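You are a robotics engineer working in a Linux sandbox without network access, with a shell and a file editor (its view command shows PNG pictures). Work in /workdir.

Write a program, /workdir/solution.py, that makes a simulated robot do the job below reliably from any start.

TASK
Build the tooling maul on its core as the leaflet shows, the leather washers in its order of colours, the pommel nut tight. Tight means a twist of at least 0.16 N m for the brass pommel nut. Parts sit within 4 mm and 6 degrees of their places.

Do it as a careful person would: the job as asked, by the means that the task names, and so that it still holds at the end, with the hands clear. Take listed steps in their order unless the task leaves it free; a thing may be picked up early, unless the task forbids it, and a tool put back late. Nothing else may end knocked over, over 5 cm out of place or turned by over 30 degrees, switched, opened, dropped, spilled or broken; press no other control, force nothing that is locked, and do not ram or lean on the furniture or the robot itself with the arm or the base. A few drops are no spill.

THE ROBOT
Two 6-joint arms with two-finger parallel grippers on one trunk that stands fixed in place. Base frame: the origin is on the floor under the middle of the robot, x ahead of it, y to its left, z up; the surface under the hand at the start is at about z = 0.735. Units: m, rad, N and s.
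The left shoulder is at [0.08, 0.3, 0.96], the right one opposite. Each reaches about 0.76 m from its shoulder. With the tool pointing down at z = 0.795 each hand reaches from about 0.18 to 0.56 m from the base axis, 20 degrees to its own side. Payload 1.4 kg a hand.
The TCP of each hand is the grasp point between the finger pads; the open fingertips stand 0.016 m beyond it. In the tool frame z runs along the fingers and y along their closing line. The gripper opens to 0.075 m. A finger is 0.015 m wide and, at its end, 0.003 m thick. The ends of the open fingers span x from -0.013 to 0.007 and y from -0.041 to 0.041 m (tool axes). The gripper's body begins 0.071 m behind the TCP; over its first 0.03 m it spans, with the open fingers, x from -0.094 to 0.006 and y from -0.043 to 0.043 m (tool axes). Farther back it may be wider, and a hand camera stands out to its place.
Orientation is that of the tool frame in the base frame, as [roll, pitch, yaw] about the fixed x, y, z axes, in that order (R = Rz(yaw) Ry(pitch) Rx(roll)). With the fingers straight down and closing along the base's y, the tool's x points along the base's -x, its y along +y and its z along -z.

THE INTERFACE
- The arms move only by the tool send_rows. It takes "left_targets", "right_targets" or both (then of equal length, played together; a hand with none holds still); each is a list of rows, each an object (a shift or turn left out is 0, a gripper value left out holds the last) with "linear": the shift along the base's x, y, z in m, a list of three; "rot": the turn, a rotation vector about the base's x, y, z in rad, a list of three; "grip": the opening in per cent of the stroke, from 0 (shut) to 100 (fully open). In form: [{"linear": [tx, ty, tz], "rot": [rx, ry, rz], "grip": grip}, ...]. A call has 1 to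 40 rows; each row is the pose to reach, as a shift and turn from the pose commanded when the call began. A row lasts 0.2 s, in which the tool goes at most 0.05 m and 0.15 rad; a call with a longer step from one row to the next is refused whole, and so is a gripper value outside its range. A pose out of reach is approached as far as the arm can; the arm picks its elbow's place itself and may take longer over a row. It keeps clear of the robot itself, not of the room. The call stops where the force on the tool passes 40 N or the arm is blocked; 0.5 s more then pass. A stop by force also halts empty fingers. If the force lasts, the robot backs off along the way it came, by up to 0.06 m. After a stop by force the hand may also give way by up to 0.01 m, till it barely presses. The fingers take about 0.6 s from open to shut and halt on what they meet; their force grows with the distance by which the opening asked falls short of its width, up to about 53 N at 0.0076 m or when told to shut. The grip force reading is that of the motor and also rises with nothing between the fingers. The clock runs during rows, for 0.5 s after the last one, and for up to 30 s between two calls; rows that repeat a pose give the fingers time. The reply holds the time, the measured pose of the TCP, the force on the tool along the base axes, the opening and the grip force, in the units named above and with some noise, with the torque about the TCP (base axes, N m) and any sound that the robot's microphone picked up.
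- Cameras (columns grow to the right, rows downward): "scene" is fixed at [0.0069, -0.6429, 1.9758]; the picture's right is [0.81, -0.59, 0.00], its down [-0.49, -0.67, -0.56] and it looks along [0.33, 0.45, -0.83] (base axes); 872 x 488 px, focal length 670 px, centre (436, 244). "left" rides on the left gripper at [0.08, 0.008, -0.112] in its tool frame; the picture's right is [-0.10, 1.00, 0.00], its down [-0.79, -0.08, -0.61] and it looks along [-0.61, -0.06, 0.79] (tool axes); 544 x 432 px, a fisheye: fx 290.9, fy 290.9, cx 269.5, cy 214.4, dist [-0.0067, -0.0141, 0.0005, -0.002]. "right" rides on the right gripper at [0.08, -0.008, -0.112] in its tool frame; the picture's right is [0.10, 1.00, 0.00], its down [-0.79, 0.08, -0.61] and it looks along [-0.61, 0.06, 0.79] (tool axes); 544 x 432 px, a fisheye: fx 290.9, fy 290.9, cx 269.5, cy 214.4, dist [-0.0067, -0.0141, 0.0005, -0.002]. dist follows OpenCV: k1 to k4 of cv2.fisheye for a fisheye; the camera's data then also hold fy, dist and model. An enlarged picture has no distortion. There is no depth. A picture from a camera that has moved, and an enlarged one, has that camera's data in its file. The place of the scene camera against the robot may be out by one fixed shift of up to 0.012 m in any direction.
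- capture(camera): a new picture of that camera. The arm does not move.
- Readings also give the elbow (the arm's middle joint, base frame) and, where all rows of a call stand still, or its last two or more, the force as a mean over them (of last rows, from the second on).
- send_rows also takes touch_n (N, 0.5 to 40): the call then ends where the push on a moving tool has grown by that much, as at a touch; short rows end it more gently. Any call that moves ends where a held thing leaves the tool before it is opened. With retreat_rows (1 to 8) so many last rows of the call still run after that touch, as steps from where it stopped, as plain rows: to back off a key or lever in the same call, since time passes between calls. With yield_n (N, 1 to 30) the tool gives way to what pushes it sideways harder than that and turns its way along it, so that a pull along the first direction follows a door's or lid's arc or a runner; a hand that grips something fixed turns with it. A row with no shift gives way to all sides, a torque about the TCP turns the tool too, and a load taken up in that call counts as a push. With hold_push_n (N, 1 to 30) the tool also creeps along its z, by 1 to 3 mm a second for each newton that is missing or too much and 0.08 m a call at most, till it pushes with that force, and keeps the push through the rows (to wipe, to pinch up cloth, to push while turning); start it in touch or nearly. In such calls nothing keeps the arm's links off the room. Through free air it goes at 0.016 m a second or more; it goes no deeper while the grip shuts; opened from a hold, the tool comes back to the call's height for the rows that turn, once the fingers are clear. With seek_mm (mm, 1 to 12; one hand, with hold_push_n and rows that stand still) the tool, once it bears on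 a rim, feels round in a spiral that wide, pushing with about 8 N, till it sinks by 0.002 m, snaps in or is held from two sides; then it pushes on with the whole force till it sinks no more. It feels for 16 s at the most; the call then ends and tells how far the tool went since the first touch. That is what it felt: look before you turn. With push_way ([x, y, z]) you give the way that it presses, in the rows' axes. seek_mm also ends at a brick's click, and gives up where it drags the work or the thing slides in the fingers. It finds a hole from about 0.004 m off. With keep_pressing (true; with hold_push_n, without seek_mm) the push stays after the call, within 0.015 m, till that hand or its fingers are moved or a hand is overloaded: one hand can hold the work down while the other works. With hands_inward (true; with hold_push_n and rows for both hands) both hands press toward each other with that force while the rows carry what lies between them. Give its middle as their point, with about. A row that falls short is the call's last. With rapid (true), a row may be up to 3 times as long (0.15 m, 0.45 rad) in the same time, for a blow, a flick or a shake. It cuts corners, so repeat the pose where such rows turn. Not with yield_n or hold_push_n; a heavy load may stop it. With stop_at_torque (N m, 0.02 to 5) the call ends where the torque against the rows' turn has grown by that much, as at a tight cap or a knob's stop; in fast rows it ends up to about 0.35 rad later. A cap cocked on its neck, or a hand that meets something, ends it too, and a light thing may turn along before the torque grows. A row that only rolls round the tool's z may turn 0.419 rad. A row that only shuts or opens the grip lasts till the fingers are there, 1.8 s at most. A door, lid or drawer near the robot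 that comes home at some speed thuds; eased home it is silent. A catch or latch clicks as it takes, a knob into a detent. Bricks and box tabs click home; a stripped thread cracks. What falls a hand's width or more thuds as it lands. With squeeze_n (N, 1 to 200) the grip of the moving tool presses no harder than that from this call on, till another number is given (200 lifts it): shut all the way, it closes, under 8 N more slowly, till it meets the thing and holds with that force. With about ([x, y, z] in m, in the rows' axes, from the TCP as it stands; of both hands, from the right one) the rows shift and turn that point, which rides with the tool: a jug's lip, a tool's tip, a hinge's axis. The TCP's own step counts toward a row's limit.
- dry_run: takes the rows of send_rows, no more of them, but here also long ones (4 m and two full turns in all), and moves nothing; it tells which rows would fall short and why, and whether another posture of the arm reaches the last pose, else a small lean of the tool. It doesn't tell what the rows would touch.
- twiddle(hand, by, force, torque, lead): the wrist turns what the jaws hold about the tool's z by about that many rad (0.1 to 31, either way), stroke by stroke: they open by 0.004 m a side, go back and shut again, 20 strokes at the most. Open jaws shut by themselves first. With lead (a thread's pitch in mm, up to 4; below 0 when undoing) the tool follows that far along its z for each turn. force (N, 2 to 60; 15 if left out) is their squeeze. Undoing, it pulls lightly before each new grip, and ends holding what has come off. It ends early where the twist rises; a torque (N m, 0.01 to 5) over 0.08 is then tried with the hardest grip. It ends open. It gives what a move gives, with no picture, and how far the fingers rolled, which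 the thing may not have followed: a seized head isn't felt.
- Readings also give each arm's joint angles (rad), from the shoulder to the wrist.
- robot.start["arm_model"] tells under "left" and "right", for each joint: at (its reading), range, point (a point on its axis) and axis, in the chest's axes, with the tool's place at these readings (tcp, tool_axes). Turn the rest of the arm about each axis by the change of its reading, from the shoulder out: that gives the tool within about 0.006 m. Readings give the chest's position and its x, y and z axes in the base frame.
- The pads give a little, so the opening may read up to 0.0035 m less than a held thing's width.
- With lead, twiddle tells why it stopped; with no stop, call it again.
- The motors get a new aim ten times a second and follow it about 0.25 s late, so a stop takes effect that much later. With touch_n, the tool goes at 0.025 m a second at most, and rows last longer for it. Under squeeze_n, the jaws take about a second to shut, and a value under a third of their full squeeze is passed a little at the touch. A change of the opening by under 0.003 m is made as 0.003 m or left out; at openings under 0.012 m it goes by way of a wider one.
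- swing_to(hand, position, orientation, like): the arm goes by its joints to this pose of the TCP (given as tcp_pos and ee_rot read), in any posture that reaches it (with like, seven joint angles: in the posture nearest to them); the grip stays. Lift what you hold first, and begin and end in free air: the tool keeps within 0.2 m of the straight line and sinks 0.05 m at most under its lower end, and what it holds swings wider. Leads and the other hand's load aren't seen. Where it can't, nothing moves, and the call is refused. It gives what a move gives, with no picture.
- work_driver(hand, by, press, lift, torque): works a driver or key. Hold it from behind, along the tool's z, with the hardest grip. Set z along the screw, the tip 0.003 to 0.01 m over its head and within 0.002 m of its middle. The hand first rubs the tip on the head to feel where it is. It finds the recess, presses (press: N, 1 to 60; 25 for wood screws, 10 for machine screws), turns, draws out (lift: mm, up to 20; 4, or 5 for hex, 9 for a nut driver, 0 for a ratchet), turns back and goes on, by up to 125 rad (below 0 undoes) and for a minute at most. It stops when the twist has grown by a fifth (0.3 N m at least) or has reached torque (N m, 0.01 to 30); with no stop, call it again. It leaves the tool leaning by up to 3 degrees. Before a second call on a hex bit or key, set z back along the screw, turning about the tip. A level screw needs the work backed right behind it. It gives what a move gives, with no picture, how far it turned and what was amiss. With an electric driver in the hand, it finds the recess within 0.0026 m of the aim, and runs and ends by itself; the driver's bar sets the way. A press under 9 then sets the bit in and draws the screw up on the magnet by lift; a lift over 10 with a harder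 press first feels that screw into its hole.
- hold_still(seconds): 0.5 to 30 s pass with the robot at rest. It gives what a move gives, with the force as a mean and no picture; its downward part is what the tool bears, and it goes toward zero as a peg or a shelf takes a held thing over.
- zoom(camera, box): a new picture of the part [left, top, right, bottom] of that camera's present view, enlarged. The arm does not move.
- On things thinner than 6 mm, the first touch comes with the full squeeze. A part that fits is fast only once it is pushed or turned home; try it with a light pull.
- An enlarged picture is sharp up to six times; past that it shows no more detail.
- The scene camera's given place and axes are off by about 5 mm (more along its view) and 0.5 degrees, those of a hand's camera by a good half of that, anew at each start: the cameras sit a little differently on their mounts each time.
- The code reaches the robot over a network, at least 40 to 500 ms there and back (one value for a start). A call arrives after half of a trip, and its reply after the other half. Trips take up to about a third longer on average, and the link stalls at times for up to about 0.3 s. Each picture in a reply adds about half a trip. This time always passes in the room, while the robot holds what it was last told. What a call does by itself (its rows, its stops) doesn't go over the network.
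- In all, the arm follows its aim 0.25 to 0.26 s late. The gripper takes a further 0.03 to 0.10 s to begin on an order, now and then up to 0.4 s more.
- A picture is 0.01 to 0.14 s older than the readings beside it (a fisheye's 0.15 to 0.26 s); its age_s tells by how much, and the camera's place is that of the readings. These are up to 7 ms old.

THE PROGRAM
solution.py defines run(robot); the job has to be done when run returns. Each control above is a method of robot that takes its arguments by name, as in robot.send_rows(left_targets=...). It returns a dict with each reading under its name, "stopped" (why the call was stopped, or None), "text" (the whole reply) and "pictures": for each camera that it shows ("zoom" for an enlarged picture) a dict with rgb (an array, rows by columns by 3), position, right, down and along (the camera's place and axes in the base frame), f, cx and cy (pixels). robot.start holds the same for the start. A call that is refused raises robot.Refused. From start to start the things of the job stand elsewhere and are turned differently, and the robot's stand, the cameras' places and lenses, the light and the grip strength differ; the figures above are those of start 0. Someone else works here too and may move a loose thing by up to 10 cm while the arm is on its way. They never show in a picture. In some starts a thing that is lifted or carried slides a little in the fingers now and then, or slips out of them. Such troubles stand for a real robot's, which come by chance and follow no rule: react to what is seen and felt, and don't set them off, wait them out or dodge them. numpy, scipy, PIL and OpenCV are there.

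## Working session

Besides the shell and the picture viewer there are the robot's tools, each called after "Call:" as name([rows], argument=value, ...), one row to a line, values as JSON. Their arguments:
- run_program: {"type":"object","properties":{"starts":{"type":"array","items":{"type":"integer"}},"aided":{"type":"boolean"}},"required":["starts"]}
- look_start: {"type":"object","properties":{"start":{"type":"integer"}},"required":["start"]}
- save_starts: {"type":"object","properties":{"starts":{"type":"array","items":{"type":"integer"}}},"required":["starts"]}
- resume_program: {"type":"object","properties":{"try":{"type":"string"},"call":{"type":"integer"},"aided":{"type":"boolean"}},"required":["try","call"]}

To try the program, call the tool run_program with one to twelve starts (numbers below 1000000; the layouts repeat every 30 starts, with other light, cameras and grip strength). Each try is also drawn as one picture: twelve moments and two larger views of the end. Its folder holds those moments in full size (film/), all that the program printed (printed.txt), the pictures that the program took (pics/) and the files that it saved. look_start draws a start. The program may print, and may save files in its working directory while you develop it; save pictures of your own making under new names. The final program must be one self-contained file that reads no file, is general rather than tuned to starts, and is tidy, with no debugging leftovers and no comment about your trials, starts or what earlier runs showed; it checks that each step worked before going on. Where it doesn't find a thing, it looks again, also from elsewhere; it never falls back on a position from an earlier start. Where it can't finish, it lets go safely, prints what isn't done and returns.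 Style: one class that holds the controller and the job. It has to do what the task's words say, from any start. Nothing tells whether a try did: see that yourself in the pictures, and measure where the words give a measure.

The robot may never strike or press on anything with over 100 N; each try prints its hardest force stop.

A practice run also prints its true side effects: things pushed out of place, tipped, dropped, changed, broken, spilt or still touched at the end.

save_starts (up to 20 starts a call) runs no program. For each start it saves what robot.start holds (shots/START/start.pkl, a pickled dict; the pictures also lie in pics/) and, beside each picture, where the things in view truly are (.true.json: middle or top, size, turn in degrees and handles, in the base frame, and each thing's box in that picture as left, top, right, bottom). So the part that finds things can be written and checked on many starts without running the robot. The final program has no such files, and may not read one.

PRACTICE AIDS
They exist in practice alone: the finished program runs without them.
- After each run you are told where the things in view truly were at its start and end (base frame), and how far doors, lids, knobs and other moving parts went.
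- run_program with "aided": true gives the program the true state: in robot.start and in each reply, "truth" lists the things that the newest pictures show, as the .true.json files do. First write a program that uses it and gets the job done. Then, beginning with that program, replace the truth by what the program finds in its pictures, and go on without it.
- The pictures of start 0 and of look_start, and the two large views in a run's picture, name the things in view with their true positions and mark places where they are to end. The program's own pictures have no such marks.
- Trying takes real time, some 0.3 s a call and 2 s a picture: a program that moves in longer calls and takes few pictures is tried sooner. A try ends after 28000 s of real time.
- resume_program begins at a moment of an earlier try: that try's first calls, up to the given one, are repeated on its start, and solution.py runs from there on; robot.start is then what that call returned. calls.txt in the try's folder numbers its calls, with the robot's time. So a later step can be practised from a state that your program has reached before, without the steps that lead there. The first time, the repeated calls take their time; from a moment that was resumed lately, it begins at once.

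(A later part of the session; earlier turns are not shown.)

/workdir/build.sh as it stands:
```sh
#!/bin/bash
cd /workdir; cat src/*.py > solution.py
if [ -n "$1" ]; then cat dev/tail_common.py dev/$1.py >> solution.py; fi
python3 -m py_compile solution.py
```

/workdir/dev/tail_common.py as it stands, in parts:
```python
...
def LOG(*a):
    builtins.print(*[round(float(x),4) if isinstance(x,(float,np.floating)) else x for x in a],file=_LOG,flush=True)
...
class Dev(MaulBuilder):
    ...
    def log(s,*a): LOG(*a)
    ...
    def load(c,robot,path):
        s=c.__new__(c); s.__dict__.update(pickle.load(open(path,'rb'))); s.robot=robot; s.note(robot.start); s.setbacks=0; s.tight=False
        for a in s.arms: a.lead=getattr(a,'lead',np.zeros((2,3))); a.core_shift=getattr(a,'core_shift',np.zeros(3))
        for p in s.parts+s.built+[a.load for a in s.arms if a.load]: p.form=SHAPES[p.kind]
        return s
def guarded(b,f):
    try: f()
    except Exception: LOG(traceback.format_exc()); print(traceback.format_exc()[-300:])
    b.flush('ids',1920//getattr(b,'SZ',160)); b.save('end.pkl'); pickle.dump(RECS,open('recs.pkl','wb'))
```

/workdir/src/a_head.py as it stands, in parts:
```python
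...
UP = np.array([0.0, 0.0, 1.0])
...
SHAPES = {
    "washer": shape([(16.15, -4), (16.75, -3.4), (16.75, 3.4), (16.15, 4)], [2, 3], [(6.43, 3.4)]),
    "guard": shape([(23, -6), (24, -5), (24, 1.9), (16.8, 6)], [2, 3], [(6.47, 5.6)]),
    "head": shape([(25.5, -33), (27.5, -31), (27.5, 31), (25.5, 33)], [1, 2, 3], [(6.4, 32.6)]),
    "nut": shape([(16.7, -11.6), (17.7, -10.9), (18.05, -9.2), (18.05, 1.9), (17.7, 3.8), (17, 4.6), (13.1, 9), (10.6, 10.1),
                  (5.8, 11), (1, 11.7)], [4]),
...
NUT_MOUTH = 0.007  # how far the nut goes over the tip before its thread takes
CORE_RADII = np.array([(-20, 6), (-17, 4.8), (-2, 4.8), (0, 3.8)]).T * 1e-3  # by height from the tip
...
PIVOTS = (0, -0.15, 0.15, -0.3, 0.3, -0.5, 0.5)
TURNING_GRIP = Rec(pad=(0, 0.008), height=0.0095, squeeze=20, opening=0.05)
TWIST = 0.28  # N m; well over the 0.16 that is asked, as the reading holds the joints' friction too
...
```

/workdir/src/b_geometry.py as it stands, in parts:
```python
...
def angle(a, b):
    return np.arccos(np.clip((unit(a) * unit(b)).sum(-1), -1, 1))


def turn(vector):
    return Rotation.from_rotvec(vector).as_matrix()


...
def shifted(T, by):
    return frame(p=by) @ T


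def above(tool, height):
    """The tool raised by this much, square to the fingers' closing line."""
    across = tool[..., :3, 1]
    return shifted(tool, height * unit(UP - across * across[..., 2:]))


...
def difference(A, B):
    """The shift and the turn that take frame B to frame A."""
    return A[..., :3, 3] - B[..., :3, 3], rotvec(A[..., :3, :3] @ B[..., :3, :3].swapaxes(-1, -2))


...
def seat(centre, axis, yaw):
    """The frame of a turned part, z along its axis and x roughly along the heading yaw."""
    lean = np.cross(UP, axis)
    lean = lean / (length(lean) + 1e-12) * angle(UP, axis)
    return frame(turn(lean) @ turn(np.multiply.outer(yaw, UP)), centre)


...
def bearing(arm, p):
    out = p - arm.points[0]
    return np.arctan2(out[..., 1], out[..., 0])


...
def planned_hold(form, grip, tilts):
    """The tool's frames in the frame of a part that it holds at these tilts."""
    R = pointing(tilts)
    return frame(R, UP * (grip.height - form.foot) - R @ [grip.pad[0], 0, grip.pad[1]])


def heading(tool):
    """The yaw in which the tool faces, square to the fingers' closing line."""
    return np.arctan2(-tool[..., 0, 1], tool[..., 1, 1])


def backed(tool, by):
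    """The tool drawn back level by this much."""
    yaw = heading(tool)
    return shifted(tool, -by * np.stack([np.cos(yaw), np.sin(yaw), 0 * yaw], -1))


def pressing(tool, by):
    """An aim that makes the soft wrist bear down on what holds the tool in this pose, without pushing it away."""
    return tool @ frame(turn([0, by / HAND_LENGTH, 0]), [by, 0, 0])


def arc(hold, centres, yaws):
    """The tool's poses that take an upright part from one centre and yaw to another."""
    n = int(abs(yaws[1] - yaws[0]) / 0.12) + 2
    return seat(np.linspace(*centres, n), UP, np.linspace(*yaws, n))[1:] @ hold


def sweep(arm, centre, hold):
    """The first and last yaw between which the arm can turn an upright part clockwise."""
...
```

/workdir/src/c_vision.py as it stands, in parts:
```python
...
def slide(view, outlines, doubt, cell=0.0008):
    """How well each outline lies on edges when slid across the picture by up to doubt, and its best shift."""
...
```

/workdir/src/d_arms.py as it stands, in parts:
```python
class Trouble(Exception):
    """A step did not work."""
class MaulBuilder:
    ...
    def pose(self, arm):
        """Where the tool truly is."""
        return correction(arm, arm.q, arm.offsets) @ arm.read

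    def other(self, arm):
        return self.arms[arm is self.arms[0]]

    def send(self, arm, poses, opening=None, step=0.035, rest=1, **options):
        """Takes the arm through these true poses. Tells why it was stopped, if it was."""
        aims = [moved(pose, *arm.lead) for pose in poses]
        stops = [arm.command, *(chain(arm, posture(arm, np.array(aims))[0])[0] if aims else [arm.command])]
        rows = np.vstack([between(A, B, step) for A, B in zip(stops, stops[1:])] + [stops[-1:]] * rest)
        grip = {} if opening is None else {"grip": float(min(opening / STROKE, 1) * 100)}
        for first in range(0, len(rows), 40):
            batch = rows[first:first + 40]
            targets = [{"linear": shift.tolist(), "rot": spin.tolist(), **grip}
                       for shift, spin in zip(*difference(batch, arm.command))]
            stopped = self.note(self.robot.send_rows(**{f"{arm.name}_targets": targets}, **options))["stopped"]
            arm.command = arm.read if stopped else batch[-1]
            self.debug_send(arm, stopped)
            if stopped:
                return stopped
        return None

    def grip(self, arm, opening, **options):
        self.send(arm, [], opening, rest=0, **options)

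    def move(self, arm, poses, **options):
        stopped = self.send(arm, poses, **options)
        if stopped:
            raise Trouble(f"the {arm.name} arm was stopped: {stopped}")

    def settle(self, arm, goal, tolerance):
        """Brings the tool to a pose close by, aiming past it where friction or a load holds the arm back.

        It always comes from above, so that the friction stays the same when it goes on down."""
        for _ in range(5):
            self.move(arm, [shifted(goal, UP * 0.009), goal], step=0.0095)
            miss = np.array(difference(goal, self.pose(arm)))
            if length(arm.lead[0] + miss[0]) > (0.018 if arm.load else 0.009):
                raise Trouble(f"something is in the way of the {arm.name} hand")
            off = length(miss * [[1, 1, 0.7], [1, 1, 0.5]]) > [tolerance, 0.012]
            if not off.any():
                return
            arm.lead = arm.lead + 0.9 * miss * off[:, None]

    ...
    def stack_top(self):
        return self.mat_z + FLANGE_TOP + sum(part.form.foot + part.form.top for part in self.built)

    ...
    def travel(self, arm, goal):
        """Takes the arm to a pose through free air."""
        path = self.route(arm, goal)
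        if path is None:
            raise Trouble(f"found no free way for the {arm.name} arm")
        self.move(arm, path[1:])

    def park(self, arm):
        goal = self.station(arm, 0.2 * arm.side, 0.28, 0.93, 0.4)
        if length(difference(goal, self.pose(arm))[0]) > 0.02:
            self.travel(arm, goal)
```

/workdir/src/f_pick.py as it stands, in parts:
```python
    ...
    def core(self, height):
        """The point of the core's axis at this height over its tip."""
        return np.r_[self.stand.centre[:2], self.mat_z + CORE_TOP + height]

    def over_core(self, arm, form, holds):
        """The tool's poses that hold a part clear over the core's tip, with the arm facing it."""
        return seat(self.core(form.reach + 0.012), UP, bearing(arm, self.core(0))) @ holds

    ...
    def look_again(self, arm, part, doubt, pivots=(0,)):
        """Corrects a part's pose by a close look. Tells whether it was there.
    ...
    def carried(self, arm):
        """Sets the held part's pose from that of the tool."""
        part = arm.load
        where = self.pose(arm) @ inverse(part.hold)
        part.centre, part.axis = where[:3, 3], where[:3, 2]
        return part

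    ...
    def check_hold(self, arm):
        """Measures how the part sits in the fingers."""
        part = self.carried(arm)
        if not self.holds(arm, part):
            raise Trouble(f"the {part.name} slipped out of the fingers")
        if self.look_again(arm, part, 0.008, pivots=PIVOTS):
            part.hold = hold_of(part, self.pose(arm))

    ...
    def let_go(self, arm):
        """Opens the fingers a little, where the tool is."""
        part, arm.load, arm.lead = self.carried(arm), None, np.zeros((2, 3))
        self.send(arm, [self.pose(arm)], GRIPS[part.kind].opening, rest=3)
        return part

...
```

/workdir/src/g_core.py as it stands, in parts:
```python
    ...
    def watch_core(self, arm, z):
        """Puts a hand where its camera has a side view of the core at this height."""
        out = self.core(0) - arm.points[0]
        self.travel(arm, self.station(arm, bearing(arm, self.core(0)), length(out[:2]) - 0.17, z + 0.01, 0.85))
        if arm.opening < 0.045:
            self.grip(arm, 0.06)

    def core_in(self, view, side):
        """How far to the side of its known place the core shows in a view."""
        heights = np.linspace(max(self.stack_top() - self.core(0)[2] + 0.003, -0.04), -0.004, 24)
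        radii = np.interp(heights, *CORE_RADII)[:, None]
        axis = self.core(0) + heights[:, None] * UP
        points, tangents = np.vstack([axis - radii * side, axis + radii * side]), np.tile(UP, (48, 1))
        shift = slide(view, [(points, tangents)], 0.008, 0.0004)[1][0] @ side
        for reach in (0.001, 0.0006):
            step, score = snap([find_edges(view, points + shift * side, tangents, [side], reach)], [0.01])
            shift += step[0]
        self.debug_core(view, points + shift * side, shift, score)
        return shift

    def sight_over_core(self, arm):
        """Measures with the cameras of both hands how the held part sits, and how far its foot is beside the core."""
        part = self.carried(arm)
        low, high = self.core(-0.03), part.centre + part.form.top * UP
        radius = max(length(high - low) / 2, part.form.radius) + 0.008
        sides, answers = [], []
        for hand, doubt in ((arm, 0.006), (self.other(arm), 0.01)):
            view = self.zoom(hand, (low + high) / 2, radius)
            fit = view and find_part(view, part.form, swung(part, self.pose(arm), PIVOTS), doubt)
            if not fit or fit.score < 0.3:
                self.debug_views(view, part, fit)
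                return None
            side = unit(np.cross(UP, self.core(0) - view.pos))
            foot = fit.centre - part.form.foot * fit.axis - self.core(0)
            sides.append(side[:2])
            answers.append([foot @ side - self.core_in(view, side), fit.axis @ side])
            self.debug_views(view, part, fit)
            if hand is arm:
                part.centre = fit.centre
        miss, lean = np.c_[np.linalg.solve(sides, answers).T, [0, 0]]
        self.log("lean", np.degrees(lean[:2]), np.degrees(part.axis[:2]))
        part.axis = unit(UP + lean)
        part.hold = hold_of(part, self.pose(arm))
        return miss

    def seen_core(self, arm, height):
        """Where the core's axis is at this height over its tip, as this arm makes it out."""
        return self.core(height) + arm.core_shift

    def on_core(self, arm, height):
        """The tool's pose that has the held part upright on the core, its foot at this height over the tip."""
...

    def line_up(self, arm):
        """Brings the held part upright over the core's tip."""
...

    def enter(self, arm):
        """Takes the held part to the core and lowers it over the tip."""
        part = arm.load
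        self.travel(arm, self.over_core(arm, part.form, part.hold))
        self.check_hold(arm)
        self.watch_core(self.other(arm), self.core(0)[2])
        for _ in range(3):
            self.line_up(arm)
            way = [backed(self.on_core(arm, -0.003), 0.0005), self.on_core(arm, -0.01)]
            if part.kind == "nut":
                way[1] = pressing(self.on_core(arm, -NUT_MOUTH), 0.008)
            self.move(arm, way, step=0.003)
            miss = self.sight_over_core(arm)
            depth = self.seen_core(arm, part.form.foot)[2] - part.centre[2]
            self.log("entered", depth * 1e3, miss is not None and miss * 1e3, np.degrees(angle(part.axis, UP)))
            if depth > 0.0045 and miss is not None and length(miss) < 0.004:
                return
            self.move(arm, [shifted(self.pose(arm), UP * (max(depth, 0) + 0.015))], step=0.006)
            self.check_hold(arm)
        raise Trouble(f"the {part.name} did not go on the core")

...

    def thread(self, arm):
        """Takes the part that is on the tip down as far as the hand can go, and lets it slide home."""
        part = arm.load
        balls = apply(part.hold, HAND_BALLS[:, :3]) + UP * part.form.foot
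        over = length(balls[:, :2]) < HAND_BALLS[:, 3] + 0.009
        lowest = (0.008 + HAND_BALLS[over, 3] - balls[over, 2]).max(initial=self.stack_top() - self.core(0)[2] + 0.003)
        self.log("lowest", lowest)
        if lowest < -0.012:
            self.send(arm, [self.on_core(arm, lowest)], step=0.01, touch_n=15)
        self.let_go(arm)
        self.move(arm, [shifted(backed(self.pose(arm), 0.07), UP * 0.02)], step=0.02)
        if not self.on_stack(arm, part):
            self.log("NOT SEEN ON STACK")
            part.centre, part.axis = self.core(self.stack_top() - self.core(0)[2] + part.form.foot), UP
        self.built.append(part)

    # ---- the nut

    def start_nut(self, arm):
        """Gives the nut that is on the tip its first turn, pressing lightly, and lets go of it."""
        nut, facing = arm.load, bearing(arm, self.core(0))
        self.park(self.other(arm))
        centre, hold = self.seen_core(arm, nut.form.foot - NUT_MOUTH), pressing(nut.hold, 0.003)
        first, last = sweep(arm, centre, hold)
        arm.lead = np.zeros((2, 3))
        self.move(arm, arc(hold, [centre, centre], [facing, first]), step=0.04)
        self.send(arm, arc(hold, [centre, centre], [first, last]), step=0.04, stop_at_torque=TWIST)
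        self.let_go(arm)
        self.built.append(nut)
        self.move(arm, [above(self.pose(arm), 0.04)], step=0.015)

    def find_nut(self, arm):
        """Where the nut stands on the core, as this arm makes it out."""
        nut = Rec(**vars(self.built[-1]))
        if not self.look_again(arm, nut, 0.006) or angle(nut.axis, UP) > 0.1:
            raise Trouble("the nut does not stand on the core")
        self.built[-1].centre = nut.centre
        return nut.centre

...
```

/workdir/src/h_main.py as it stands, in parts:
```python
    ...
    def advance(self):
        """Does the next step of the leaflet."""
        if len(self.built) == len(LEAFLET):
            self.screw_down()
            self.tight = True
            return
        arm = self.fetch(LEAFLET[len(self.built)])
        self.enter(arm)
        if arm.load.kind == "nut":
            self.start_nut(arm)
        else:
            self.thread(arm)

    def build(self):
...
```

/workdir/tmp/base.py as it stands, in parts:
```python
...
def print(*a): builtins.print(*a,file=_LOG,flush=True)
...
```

```bash
cd /workdir; awk '/^again 4/,/Traceback/' runs/026_start10/log.txt | grep -E 'send|line up|entered|core|views' | cut -c1-150
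```

```text
  send 1216 r [ 0.3515 -0.1309  0.9994] err [-0.6 -2.2 -2. ] [-0.1  0.6 -0.2] F [3.2 1.1 1.7] M [-0.01, 0.04, 0.03] w 0.0477 t 1338.9 
  send 1217 l [ 0.4922 -0.0381  1.0158] err [-5.4  4.2 -4.7] [ 1.1  1.4 -0. ] F [ 1.3 -1.3  0.2] M [0.03, 0.05, 0.02] w 0.0348 t 1340.1 
  send 1218 l [ 0.4933 -0.0388  1.0168] err [-5.3  3.9 -4.7] [ 1.1  1.4 -0. ] F [ 0.9 -2.1  0.8] M [0.05, 0.05, 0.02] w 0.0348 t 1341.5 
core 0.71 0.43
views 5 nut [-0.1 -0.   0.3] 0.0 0.77
core -1.2 0.13
views 6 nut [ 2.3  1.4 -1.4] 1.5 0.72
line up [-1.0845  0.0746  0.    ] [ 1.4995 -0.4092  2.5   ] [ 5.0093 -3.9731  4.9357]
  send 1221 l [ 0.4948 -0.04    1.0043] err [-0.2 -0.6  1.9] [-0.4 -0.  -0. ] F [-5.2  3.2 -0.4] M [-0.05, 0.09, -0.01] w 0.0348 t 1344.8 
core 6.64 0.19
views 7 nut [-0.4  0.1 -0.3] 0.9 0.7
core -2.25 0.14
views 8 nut [ 3.1  2.  -0.4] 1.3 0.61
entered 6.7031 [-5.9746 -3.6527  0.    ] 1.2881
  send 1224 l [ 0.4951 -0.04    1.0232] err [-4.9  4.1 -7.4] [1.1 1.3 0.1] F [ 1.8 -1.3 -1.1] M [0.04, -0.01, 0.01] w 0.0348 t 1347.2 
  send 1226 l [ 0.4945 -0.0403  1.0178] err [-5.3  2.7 -4.5] [0.7 1.2 0. ] F [ 2.5 -1.7  0.9] M [0.0, 0.06, 0.01] w 0.0348 t 1349.2 
  send 1227 l [ 0.495  -0.0382  1.0152] err [-5.1  3.6 -7. ] [1.  1.3 0.1] F [ 4.5 -4.1  0.6] M [0.0, 0.08, -0.01] w 0.0348 t 1350.4 
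  send 1228 l [ 0.4951 -0.0389  1.019 ] err [-4.8  3.5 -5.5] [0.9 1.3 0.1] F [ 3.3 -2.   0.6] M [0.01, 0.07, 0.04] w 0.0348 t 1351.8 
  send 1229 l [ 0.4944 -0.0391  1.0162] err [-5.2  3.5 -7.1] [ 1.   1.3 -0. ] F [ 4.7 -3.2  0.2] M [0.01, 0.05, -0.02] w 0.0348 t 1353.0 
  send 1230 l [ 0.4953 -0.0393  1.0193] err [-4.6  3.1 -5.4] [ 0.9  1.2 -0. ] F [ 3.9 -1.6  1.2] M [0.03, 0.09, 0.03] w 0.0348 t 1354.4 
core -0.82 0.47
views 10 nut [-0.2  0.3  0.4] 0.2 0.72
core -1.53 0.17
views 11 nut [ 0.3  0.4 -2. ] 1.2 0.66
line up [0.9795 1.4212 0.    ] [ 0.5855 -1.661   2.5   ] [ 4.5195 -3.0474  5.8968]
  send 1233 l [ 0.4942 -0.0396  1.0154] err [-4.6  4.  -7.3] [ 1.2  1.6 -0.1] F [ 6.6 -5.6  0.9] M [0.04, 0.05, -0.04] w 0.0348 t 1356.3 
  send 1234 l [ 0.4936 -0.0405  1.0174] err [-5.   3.8 -6.9] [ 1.2  1.5 -0.2] F [ 4.8 -3.1  0.1] M [0.03, 0.02, -0.03] w 0.0348 t 1357.7 
core -2.14 0.48
views 12 nut [ 0.2 -0.3 -0.3] 1.2 0.69
core -1.6 0.16
views 13 nut [ 1.7  1.8 -2.2] 6.8 0.66
line up [0.6126 0.6949 0.    ] [-0.2153 -2.689   2.5   ] [ 4.3875 -3.7658  7.5465]
  send 1237 l [ 0.4919 -0.0406  1.0053] err [-1.2  0.9 -0.8] [ 0.   0.2 -0.2] F [-3.2  2.8 -1.8] M [-0.02, 0.03, 0.02] w 0.0348 t 1360.7 
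core 2.38 0.11
views 14 nut [-0.1  0.1  0.4] 1.3 0.62
core -0.71 0.18
views 15 nut [ 4.3  3.2 -1.3] 1.4 0.59
entered 5.8534 [-4.5056 -2.5082  0.    ] 0.7543
  send 1240 l [ 0.4927 -0.0421  1.0282] err [-3.6  2.3 -5.2] [ 0.8  1.  -0.1] F [ 0.5  0.6 -2.6] M [0.02, 0.01, -0.04] w 0.0348 t 1363.2 
  send 1242 l [ 0.4931 -0.042   1.0214] err [-5.   3.5 -3.8] [ 0.7  1.3 -0.2] F [-5.2  3.5 -3.7] M [0.01, 0.04, 0.03] w 0.0348 t 1365.0 
  send 1243 l [ 0.4942 -0.042   1.0181] err [-4.4  3.3 -4.1] [ 0.7  1.3 -0.1] F [ 5.7 -4.4  2.1] M [0.06, 0.08, 0.02] w 0.0348 t 1366.2 
core -0.48 0.53
views 17 nut [ 0.1  0.3 -1. ] 0.2 0.65
core -1.51 0.15
views 18 nut [ 3.1  1.9 -1.9] 1.5 0.62
line up [-0.3831 -1.3579  0.    ] [ 0.7089 -1.285   2.5   ] [ 4.7821 -3.5089  4.4448]
  send 1246 l [ 0.4945 -0.0403  1.0154] err [-4.8  3.8 -7.4] [1.  1.5 0. ] F [ 4.9 -4.8  0.4] M [0.03, 0.06, 0.04] w 0.0348 t 1368.2 
  send 1247 l [ 0.4948 -0.0398  1.0201] err [-4.2  4.4 -5.8] [0.9 1.5 0. ] F [ 1.9 -2.5 -0.3] M [0.04, 0.09, 0.05] w 0.0348 t 1369.6 
  send 1248 l [ 0.4939 -0.0412  1.0179] err [-4.7  3.6 -6.9] [ 1.   1.5 -0.1] F [ 5.3 -4.   0.7] M [0.01, 0.05, 0.0] w 0.0348 t 1370.8 
  send 1249 l [ 0.4936 -0.0398  1.0192] err [-5.3  4.4 -6.5] [ 1.   1.5 -0. ] F [ 6.6 -6.3  0.4] M [0.06, 0.08, -0.01] w 0.0348 t 1372.2 
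  send 1250 l [ 0.4949 -0.041   1.0213] err [-4.6  3.8 -4. ] [ 0.7  1.3 -0.1] F [0.3 0.2 0. ] M [0.06, 0.06, 0.0] w 0.0348 t 1373.5 
core 0.03 0.57
views 19 nut [ 0.2 -0.4  0.9] 1.4 0.66
core -1.55 0.14
views 20 nut [ 0.5  0.2 -1.4] 0.9 0.63
line up [ 0.5215 -1.3813  0.    ] [ 1.149 -1.005  2.5  ] [ 4.4945 -3.7613  4.6147]
  send 1253 l [ 0.495  -0.0405  1.0181] err [-4.2  3.1 -4.1] [0.8 1.3 0.1] F [ 3.5 -3.3  0.1] M [0.04, 0.07, 0.01] w 0.0348 t 1375.2 
  send 1254 l [ 0.4937 -0.0387  1.0147] err [-5.   4.3 -7.2] [ 0.9  1.4 -0. ] F [ 5.4 -4.1  0.5] M [0.04, 0.05, -0.02] w 0.0348 t 1376.5 
  send 1255 l [ 0.4946 -0.0409  1.0197] err [-4.8  3.1 -5.2] [ 0.8  1.3 -0.1] F [ 2.9 -2.9  0.2] M [0.06, 0.04, 0.01] w 0.0348 t 1377.9 
  send 1256 l [ 0.4947 -0.0401  1.0164] err [-4.6  2.9 -6.7] [ 0.9  1.4 -0.1] F [ 5.2 -4.1  0.3] M [0.04, 0.06, 0.01] w 0.0348 t 1379.1 
  send 1257 l [ 0.4945 -0.0401  1.018 ] err [-4.6  2.6 -6.5] [1.  1.3 0. ] F [ 5.2 -5.   1. ] M [0.05, 0.06, 0.03] w 0.0348 t 1380.5 
core 0.0 0.47
views 21 nut [-0.4  0.2 -0. ] 1.1 0.69
core -1.53 0.15
views 22 nut [ 3.7  1.5 -2.3] 0.8 0.63
line up [ 0.204  -0.6482  0.    ] [ 0.6017 -0.5452  2.5   ] [ 4.4875 -2.8271  6.9714]
  send 1260 l [ 0.4926 -0.0384  1.0062] err [-1.7  0.4 -0. ] [-0.1  0.3 -0.1] F [-3.1  3.5 -3.1] M [-0.07, -0.04, -0.02] w 0.0348 t 1383.5 
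core 5.57 0.24
views 23 nut [ 0.4  0.1 -0.4] 1.5 0.64
core 0.51 0.17
views 24 nut [ 3.5  2.  -1.2] 1.0 0.62
entered 6.1256 [-5.2646 -2.9216  0.    ] 0.6732
  send 1263 l [ 0.4857 -0.0337  1.0108] err [-11.9   7.9 -22.3] [3.  4.2 0.1] F [ 8.8 -7.1 -8.3] M [0.0, 0.08, 0.04] w 0.0348 t 1386.0 
```

View /workdir/runs/026_start10/ids0.jpg

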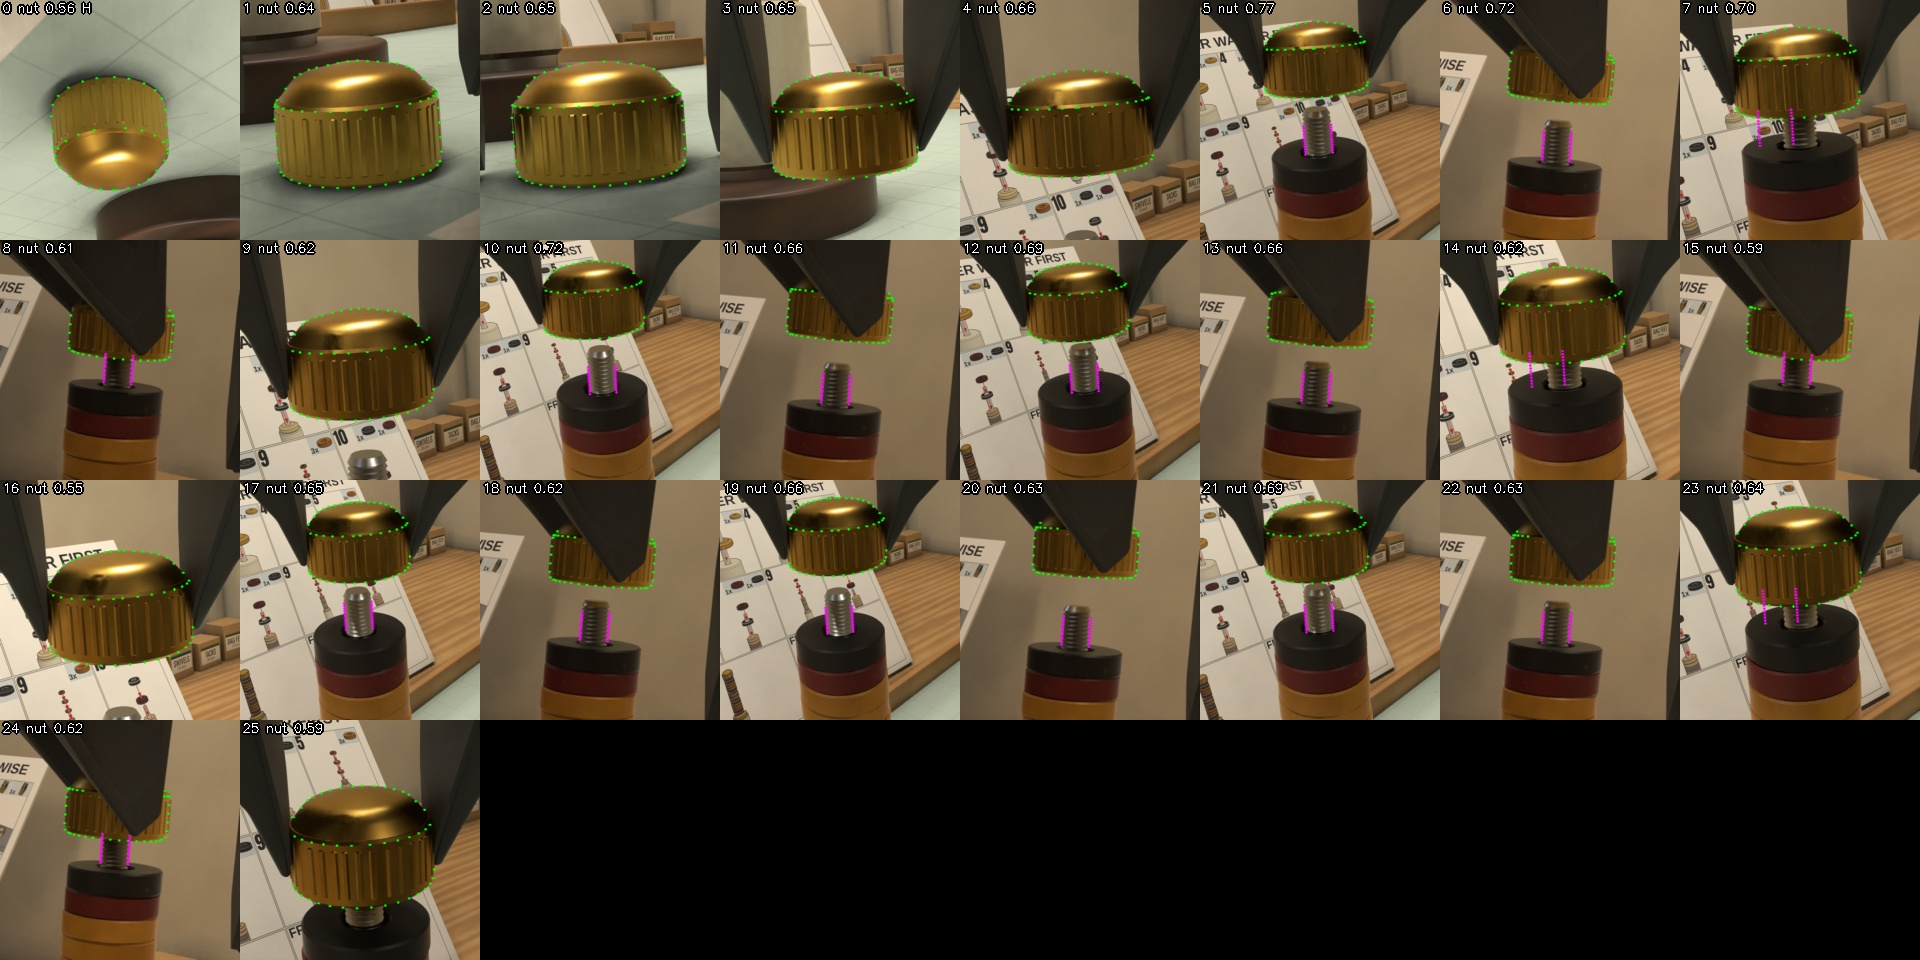

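```bash
cd /workdir; cat > dev/t_id.py <<'E'
def run(robot):
    b=Dev.load(robot,'/workdir/runs/020_start10/end.pkl'); b.VERB=False
    def job():
        rng=np.random.default_rng(0)
        for arm in b.arms:
            arm.lead=np.zeros((2,3))
            if arm.load: b.move(arm,[shifted(b.pose(arm),UP*0.04)])
            T0=b.pose(arm); y=heading(T0); Rz=turn(UP*y)
            for v in range(7):
                E=[];D=[]
                for i in range(10):
                    g=shifted(T0,rng.normal(size=3)*0.0015)
                    up=lambda h,s=0: shifted(g,UP*h+s*g[:3,1])
                    if v==0: b.move(arm,[g],step=0.012)
                    if v==1: b.move(arm,[up(.009),up(.009),up(.006),up(.003),g],step=0.02)
                    if v==2: b.move(arm,[up(h*1e-3) for h in (7,7,5.5,4,3,2,1,0)],step=0.02)
                    if v==3: b.move(arm,[up(h*1e-3,h*.5e-3) for h in (7,7,5.5,4,3,2,1,0)],step=0.02)
                    if v==4: b.move(arm,[g],step=0.0005)
                    if v==5: b.move(arm,[up(h*1e-3,h*.7e-3) for h in (4,4,-3,-3,2.2,2.2,-1.5,-1.5,.8,.8,0)],step=0.02)
                    if v==6: b.move(arm,[g],step=0.012,rest=8)
                    e=difference(arm.read,arm.command)[0]@Rz; E.append(e)
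                    if i>=6 and v in(0,2,3,5):
                        b.move(arm,[up(-0.008)],step=0.002); D.append(difference(arm.read,arm.command)[0]@Rz-e)
                LOG(arm.name,v,'mean',(np.mean(E,0)*1e3).round(1),'sd',(np.std(E,0)*1e3).round(2),'descent',D and (np.mean(D,0)*1e3).round(1),D and (np.std(D,0)*1e3).round(2))
    guarded(b,job)
E
./build.sh t_id
```

```text
(no output)
```

Call:
resume_program(try="020_start10", call=1222)

```text
start 10: the program ran to its end; ended at 1708 s after 173 calls; force stops 0; side effects: maul pommel is still touched; picture: runs/027_start10/film.png
truly, at the start (base frame, m): cream maul head middle [0.579, 0.283, 0.777], turned 81.0 degrees; brass guard middle [0.337, -0.107, 0.75], turned 14.0 degrees; black leather washer middle [0.631, 0.154, 0.748], turned -124.0 degrees; burgundy leather washer middle [0.532, -0.407, 0.748], turned 76.0 degrees; tan leather washer middle [0.429, 0.314, 0.748], turned -120.0 degrees; tan leather washer middle [0.626, -0.244, 0.748], turned -43.0 degrees; tan leather washer middle [0.494, 0.318, 0.748], turned -3.0 degrees; burgundy leather washer middle [0.648, -0.118, 0.748], turned 8.0 degrees; black leather washer middle [0.463, 0.151, 0.748], turned -116.0 degrees; tan leather washer middle [0.473, 0.051, 0.748], turned -139.0 degrees; tan leather washer middle [0.411, -0.1, 0.748], turned 142.0 degrees; black leather washer middle [0.575, -0.31, 0.748], turned -138.0 degrees; burgundy leather washer middle [0.391, -0.239, 0.748], turned 134.0 degrees; tan leather washer middle [0.622, 0.216, 0.748], turned 112.0 degrees; tan leather washer middle [0.623, -0.02, 0.748], turned -152.0 degrees; tan leather washer middle [0.356, 0.105, 0.748], turned 29.0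 degrees
truly, at the end (base frame, m): cream maul head middle [0.5, -0.043, 0.801], turned 15.0 degrees; brass guard middle [0.5, -0.043, 0.84], turned 10.0 degrees; black leather washer middle [0.5, -0.043, 0.969], turned -151.0 degrees; burgundy leather washer middle [0.501, -0.043, 0.961], turned 140.0 degrees; tan leather washer middle [0.5, -0.043, 0.874], turned 168.0 degrees; tan leather washer middle [0.5, -0.043, 0.937], turned -19.0 degrees; tan leather washer middle [0.5, -0.043, 0.953], turned -60.0 degrees; burgundy leather washer middle [0.5, -0.043, 0.929], turned 31.0 degrees; black leather washer middle [0.5, -0.043, 0.897], turned -134.0 degrees; tan leather washer middle [0.5, -0.043, 0.881], turned -147.0 degrees; tan leather washer middle [0.5, -0.043, 0.866], turned 143.0 degrees; black leather washer middle [0.501, -0.043, 0.921], turned -106.0 degrees; burgundy leather washer middle [0.5, -0.043, 0.889], turned 154.0 degrees; tan leather washer middle [0.5, -0.043, 0.913], turned 75.0 degrees; tan leather washer middle [0.501, -0.043, 0.945], turned -150.0 degrees; tan leather washer middle [0.5, -0.043, 0.905], turned -1.0 degrees
```

```bash
cd /workdir; cat runs/027_start10/log.txt
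```

```text
left 0 mean [-1.2 -0.1 -1.1] sd [0.56 0.37 0.42] descent [-0.7  0.3  0.7] [0.47 0.39 0.88]
left 1 mean [-1.9 -0.1 -0.2] sd [0.38 0.41 0.42] descent [] []
left 2 mean [-2.   0.2 -0.2] sd [0.22 0.41 0.45] descent [-0.1 -0.4  0.8] [0.27 0.26 0.3 ]
left 3 mean [-2.   0.7 -0.1] sd [0.25 0.43 0.48] descent [-0.1 -0.4  0.2] [0.35 0.35 0.72]
left 4 mean [-0.8  0.6 -0.4] sd [0.88 0.33 0.41] descent [] []
left 5 mean [-1.2  0.8 -0.4] sd [0.31 0.36 0.49] descent [-0.8  0.1  0.1] [0.54 0.21 0.65]
left 6 mean [-1.   0.6 -0.6] sd [0.62 0.31 0.65] descent [] []
right 0 mean [-3.7 -1.1 -3.8] sd [0.63 0.57 1.46] descent [-1.1 -0.  -1. ] [1.   0.63 0.55]
right 1 mean [-4.6 -0.9 -5.6] sd [0.51 0.4  0.7 ] descent [] []
right 2 mean [-4.6 -1.1 -5.6] sd [0.21 0.29 0.76] descent [-0.4  0.  -0.9] [0.38 0.17 0.43]
right 3 mean [-5.2 -1.1 -5.4] sd [0.3  0.29 0.94] descent [ 0.1 -0.6  0.1] [0.38 0.43 0.59]
right 4 mean [-4.8 -1.4 -4.3] sd [0.81 0.4  0.96] descent [] []
right 5 mean [-4.6 -0.9 -4. ] sd [0.42 0.44 0.64] descent [-0.7 -0.5 -1.6] [0.4  0.69 0.98]
right 6 mean [-4.3 -1.1 -4.8] sd [0.75 0.31 1.32] descent [] []
```

```bash
cd /workdir; python3 - <<'E'
p='src/d_arms.py'; s=open(p).read()
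s=s.replace('''            self.move(arm, [shifted(goal, UP * 0.009), goal], step=0.0095)
''','''            self.move(arm, shifted(goal, np.outer([7, 7, 5.5, 4, 3, 2, 1, 0], UP) * 1e-3), step=0.012)
''')
s=s.replace("[[1, 1, 0.7], [1, 1, 0.5]]","[[1, 1, 0.5], [1, 1, 0.5]]")
s=s.replace("It always comes from above,","It always comes slowly from above,")
s=s.replace("if aims else [arm.command])","if aims else [arm.command])")
open(p,'w').write(s)

p='src/g_core.py'; s=open(p).read()
old=s[s.index('        heights = np.linspace(max(self.stack_top()'):s.index('        shift = slide(view, [(points')]
s=s.replace(old,'''        heights = np.linspace(-0.038, -0.004, 32)
        bare = self.core(0)[2] + heights > self.stack_top()
        radii = np.where(bare, np.interp(heights, *CORE_RADII), SHAPES["washer"].radius)[:, None]
        axis = self.core(arm.core_shift[2]) + heights[:, None] * UP
        points, tangents = np.vstack([axis - radii * side, axis + radii * side]), np.tile(UP, (64, 1))
''')
s=s.replace('def core_in(self, view, side):','def core_in(self, arm, view, side):').replace('self.core_in(view, side)','self.core_in(hand, view, side)')
s=s.replace('"""How far to the side of its known place the core shows in a view."""','"""How far to the side of its known place the core shows in a view of this arm\'s camera."""')
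old=s[s.index('    def enter('):s.index('    def thread(')]
s=s.replace(old,'''    def depth_on_core(self, arm):
        """How far the held part has gone over the core's tip, if it is still upright."""
        part = Rec(**vars(self.carried(arm)))
        upright = self.look_again(arm, part, 0.006, PIVOTS) and angle(part.axis, UP) < 0.2
        depth = self.seen_core(arm, part.form.foot)[2] - part.centre[2]
        self.log("depth", depth * 1e3, upright)
        return depth if upright else 0

    def enter(self, arm):
        """Takes the held part to the core and lowers it over the tip."""
        part = arm.load
        self.travel(arm, self.over_core(arm, part.form, part.hold))
        self.check_hold(arm)
        for _ in range(3):
            self.watch_core(self.other(arm), self.core(0)[2])
            self.line_up(arm)
            self.move(arm, [backed(self.on_core(arm, -0.003), 0.0005), self.on_core(arm, -0.01) if part.kind != "nut"
                            else pressing(self.on_core(arm, -NUT_MOUTH), 0.008)], step=0.002)
            if part.kind == "nut" and self.depth_on_core(arm) > 0.001:
                self.start_nut(arm)
            if self.depth_on_core(arm) > 0.0045:
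                return
            self.move(arm, [shifted(self.pose(arm), UP * 0.025)], step=0.005)
            self.travel(arm, self.over_core(arm, part.form, part.hold))
            self.check_hold(arm)
        raise Trouble(f"the {part.name} did not go on the core")

    def home(self, part):
        """The middle of a part that lies on top of the stack."""
        return np.r_[self.stand.centre[:2], self.stack_top() + part.form.foot]

    def on_stack(self, arm, part):
        """Whether the hand's camera sees this part lying on top of the stack."""
        seen = Rec(**{**vars(part), "centre": self.home(part) + arm.core_shift, "axis": UP})
        if not self.look_again(arm, seen, 0.005) or angle(seen.axis, UP) > 0.1:
            return False
        higher = (seen.centre - self.home(part))[2]
        if abs(higher - arm.core_shift[2]) > (0.004 if arm.core_shift[2] else 0.006):
            return False
        arm.core_shift[2] = higher
        return True

    def add_to_stack(self, part):
        part.centre, part.axis = self.home(part), UP
        self.built.append(part)

''')
s=s.replace('''            part.centre, part.axis = self.core(self.stack_top() - self.core(0)[2] + part.form.foot), UP
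        self.built.append(part)
''','''        self.add_to_stack(part)
''')
old=s[s.index('    def start_nut('):s.index('    def find_nut(')]
s=s.replace(old,'''    def start_nut(self, arm):
        """Turns the nut that is on the tip back and then forward, pressing lightly, so that its thread takes."""
        self.park(self.other(arm))
        centre, hold = self.seen_core(arm, arm.load.form.foot - NUT_MOUTH), pressing(arm.load.hold, 0.003)
        first, last = sweep(arm, centre, hold)
        arm.lead = np.zeros((2, 3))
        self.move(arm, arc(hold, [centre, centre], [heading(self.pose(arm)), first]), step=0.04)
        self.send(arm, arc(hold, [centre, centre], [first, last]), step=0.04, stop_at_torque=TWIST)

    def leave_nut(self, arm):
        self.built.append(self.let_go(arm))
        self.move(arm, [above(self.pose(arm), 0.04)], step=0.015)

''')
open(p,'w').write(s)
p='src/h_main.py'; s=open(p).read()
s=s.replace("self.start_nut(arm)","self.leave_nut(arm)")
open(p,'w').write(s)
E
cat > dev/t_nut5.py <<'E'
def run(robot):
    b=Dev.load(robot,'/workdir/runs/019_start10/end.pkl'); b.SZ=240
    for a in b.arms: a.core_shift[2]=0.0025
    u=b.usable
    b.usable=lambda arm,form,holds: u(arm,form,holds)&(arm.name=='left')
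    b.save=lambda *a: None
    def job():
        b.build(); LOG('DONE',b.calls)
        arm=b.arms[1]; nut=b.built[-1]; hold=planned_hold(nut.form,TURNING_GRIP,0.95); y0=bearing(arm,nut.centre)
        b.travel(arm,seat(nut.centre+UP*0.03,UP,y0-.5)@hold); c=b.find_nut(arm); b.move(arm,[seat(c,UP,y0-.5)@hold],step=.01); c=b.find_nut(arm); b.move(arm,[seat(c,UP,y0-.5)@hold],step=.01)
        b.grip(arm,0,squeeze_n=40); b.VERB=False
        for y in np.arange(-.5,.6,.04):
            b.send(arm,[seat(c,UP,y0+y)@hold],rest=1); LOG('undo',round(y,2),np.degrees(difference(arm.read,arm.command)[1]).round(1),b.last['right_wrist_torque'],arm.opening)
    guarded(b,job)
E
./build.sh t_nut5
```

```text
(no output)
```

Call:
resume_program(try="019_start10", call=1193)

```text
start 10: the program ran to its end; ended at 1658 s after 183 calls; force stops 0; side effects: maul pommel is still touched; picture: runs/028_start10/film.png
truly, at the start (base frame, m): cream maul head middle [0.579, 0.283, 0.777], turned 81.0 degrees; brass guard middle [0.337, -0.107, 0.75], turned 14.0 degrees; black leather washer middle [0.631, 0.154, 0.748], turned -124.0 degrees; burgundy leather washer middle [0.532, -0.407, 0.748], turned 76.0 degrees; tan leather washer middle [0.429, 0.314, 0.748], turned -120.0 degrees; tan leather washer middle [0.626, -0.244, 0.748], turned -43.0 degrees; tan leather washer middle [0.494, 0.318, 0.748], turned -3.0 degrees; burgundy leather washer middle [0.648, -0.118, 0.748], turned 8.0 degrees; black leather washer middle [0.463, 0.151, 0.748], turned -116.0 degrees; tan leather washer middle [0.473, 0.051, 0.748], turned -139.0 degrees; tan leather washer middle [0.411, -0.1, 0.748], turned 142.0 degrees; black leather washer middle [0.575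, -0.31, 0.748], turned -138.0 degrees; burgundy leather washer middle [0.391, -0.239, 0.748], turned 134.0 degrees; tan leather washer middle [0.622, 0.216, 0.748], turned 112.0 degrees; tan leather washer middle [0.623, -0.02, 0.748], turned -152.0 degrees; tan leather washer middle [0.356, 0.105, 0.748], turned 29.0 degrees
truly, at the end (base frame, m): cream maul head middle [0.5, -0.043, 0.801], turned 17.0 degrees; brass guard middle [0.5, -0.043, 0.84], turned 13.0 degrees; black leather washer middle [0.501, -0.044, 0.969], turned -148.0 degrees; burgundy leather washer middle [0.501, -0.044, 0.961], turned 142.0 degrees; tan leather washer middle [0.5, -0.043, 0.874], turned 170.0 degrees; tan leather washer middle [0.5, -0.044, 0.937], turned -17.0 degrees; tan leather washer middle [0.501, -0.044, 0.953], turned -57.0 degrees; burgundy leather washer middle [0.5, -0.043, 0.929], turned 34.0 degrees; black leather washer middle [0.5, -0.043, 0.897], turned -132.0 degrees; tan leather washer middle [0.5, -0.043, 0.882], turned -145.0 degrees; tan leather washer middle [0.5, -0.043, 0.866], turned 145.0 degrees; black leather washer middle [0.501, -0.044, 0.921], turned -103.0 degrees; burgundy leather washer middle [0.5, -0.043, 0.889], turned 157.0 degrees; tan leather washer middle [0.5, -0.043, 0.913], turned 78.0 degrees; tan leather washer middle [0.501, -0.044, 0.945], turned -147.0 degrees; tan leather washer middle [0.5, -0.043, 0.905], turned 2.0 degrees
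```

```bash
cd /workdir; grep -E 'line up|depth|core |SCREW|STROKE|undo|TROUBLE|DONE|BUILT|Error' runs/028_start10/log.txt | sed 's/stopped in row \([0-9]*\).*measured one/STOP \1/' | cut -c1-130
```

```text
core 0.47 0.31
core -2.49 0.23
line up [-1.0472  0.3246  0.    ] [ 1.1174 -0.3934  2.5   ] [ 4.3158 -3.4784  3.3669]
depth 6.4308 True
depth 6.1586 True
BUILT 19 call 1226 cpu 2
SCREW right [ 95.3389 -34.6611] 55.0
STROKE 1 [3.2004 0.3724 6.2833] False None 2.2654 [0.1, 0.02, 0.05]
STROKE 2 [3.2559 0.25   5.3946] False None 2.2633 [0.12, -0.02, 0.04]
STROKE 3 [3.2191 0.4388 4.3145] False None 2.2628 [0.08, -0.04, 0.08]
STROKE 4 [3.364  0.8182 4.2905] False None 2.2663 [0.1, -0.08, 0.06]
STROKE 5 [3.4708 0.4826 3.7633] False None 2.2658 [0.14, 0.08, 0.08]
STROKE 6 [3.6155 0.9496 3.2757] False None 2.2645 [0.07, -0.05, 0.09]
STROKE 7 [3.6741 0.8367 2.8397] False None 2.2638 [0.03, -0.09, 0.07]
STROKE 8 [3.4724 0.7303 2.3318] False None 2.2655 [0.06, -0.03, 0.06]
STROKE 9 [3.5391 0.5967 1.753 ] False None 2.2644 [0.09, -0.01, 0.07]
STROKE 10 [2.9449 1.054  1.1174] True None 2.2635 [0.05, -0.03, 0.02]
STROKE 11 [3.1929 0.6766 0.4684] True None 2.2656 [0.09, -0.03, 0.01]
STROKE 12 [ 3.1773  0.978  -0.1522] True None 2.266 [0.07, -0.02, 0.07]
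STROKE 13 [ 3.3727  0.5312 -0.5836] True None 2.261 [0.03, -0.01, 0.04]
STROKE 14 [ 3.4065  1.5165 -1.5324] True None 2.2662 [0.05, -0.11, 0.07]
STROKE 15 [ 3.5927  0.6109 -1.675 ] True None 2.2639 [0.1, 0.06, 0.03]
STROKE 16 [ 3.5795  0.8577 -2.1564] True None 2.2628 [0.12, -0.04, 0.16]
STROKE 17 [ 3.594   0.4002 -2.6415] True STOP 5 0.4128 [0.09, -0.09, -0.05]
STROKE 18 [ 3.3234  0.8132 -2.8745] True STOP 3 0.2328 [0.05, -0.07, 0.0]
BUILT 19 call 1341 cpu 4
DONE 1342
undo -0.5 [-0.2 -0.2 -0.1] [0.01, 0.0, -0.01] 0.0352
undo -0.46 [-0.2 -0.5 -0.9] [0.01, 0.08, -0.06] 0.0352
undo -0.42 [ 0.1 -0.3 -1.2] [-0.02, 0.0, -0.18] 0.0352
undo -0.38 [ 0.4 -0.3 -1.7] [-0.05, -0.06, -0.29] 0.0352
undo -0.34 [ 0.3 -0.3 -1.7] [0.03, -0.17, -0.36] 0.0352
undo -0.3 [ 0.4 -0.3 -1.6] [-0.07, -0.02, -0.34] 0.0352
undo -0.26 [ 0.4 -0.4 -1.5] [-0.03, -0.05, -0.35] 0.0352
undo -0.22 [ 0.3 -0.3 -1.4] [-0.04, 0.06, -0.29] 0.0352
undo -0.18 [ 0.3 -0.3 -1.2] [-0.03, 0.15, -0.22] 0.0352
undo -0.14 [ 0.5 -0.2 -1.1] [-0.04, -0.06, -0.25] 0.0352
undo -0.1 [ 0.5 -0.2 -1.1] [-0.08, 0.09, -0.23] 0.0352
undo -0.06 [ 0.5 -0.3 -1.2] [-0.18, 0.07, -0.17] 0.0352
undo -0.02 [ 0.4 -0.3 -1.2] [-0.06, 0.06, -0.16] 0.0352
undo 0.02 [ 0.4 -0.3 -0.8] [-0.04, -0.02, -0.13] 0.0352
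undo 0.06 [ 0.4 -0.3 -0.8] [-0.03, -0.05, -0.1] 0.0352
undo 0.1 [ 0.3 -0.4 -0.7] [0.0, -0.19, -0.08] 0.0352
undo 0.14 [ 0.2 -0.4 -0.5] [0.04, -0.19, -0.08] 0.0352
undo 0.18 [ 0.1 -0.2 -0.4] [0.09, -0.21, -0.09] 0.0352
undo 0.22 [ 0.  -0.  -0.6] [0.05, -0.21, -0.1] 0.0352
undo 0.26 [-0.  -0.1 -0.6] [-0.1, -0.04, -0.09] 0.0352
undo 0.3 [-0.1 -0.1 -0.4] [-0.04, -0.2, -0.1] 0.0352
undo 0.34 [-0.1 -0.1 -0.5] [0.02, -0.09, -0.12] 0.0352
undo 0.38 [ 0.2 -0.3 -0.7] [-0.04, -0.07, -0.11] 0.0352
undo 0.42 [ 0.  -0.2 -0.4] [-0.05, -0.1, -0.08] 0.0352
undo 0.46 [-0.  -0.2 -0.4] [-0.02, -0.13, -0.11] 0.0352
undo 0.5 [ 0.1 -0.2 -0.8] [-0.08, -0.07, -0.09] 0.0352
undo 0.54 [ 0.  -0.1 -0.8] [0.0, -0.18, -0.04] 0.0352
undo 0.58 [ 0.  -0.2 -0.9] [0.05, -0.19, -0.09] 0.0352
```

```bash
cd /workdir
python3 - <<'E'
p='dev/tail_common.py'; s=open(p).read()
s=s.replace("except Exception: LOG(traceback.format_exc()); print(traceback.format_exc()[-300:])","except Exception: LOG(traceback.format_exc()); print('FAILED',len(b.built),traceback.format_exc().strip().split('\\n')[-1][-150:])")
open(p,'w').write(s)
E
./build.sh t_all
```

```text
(no output)
```

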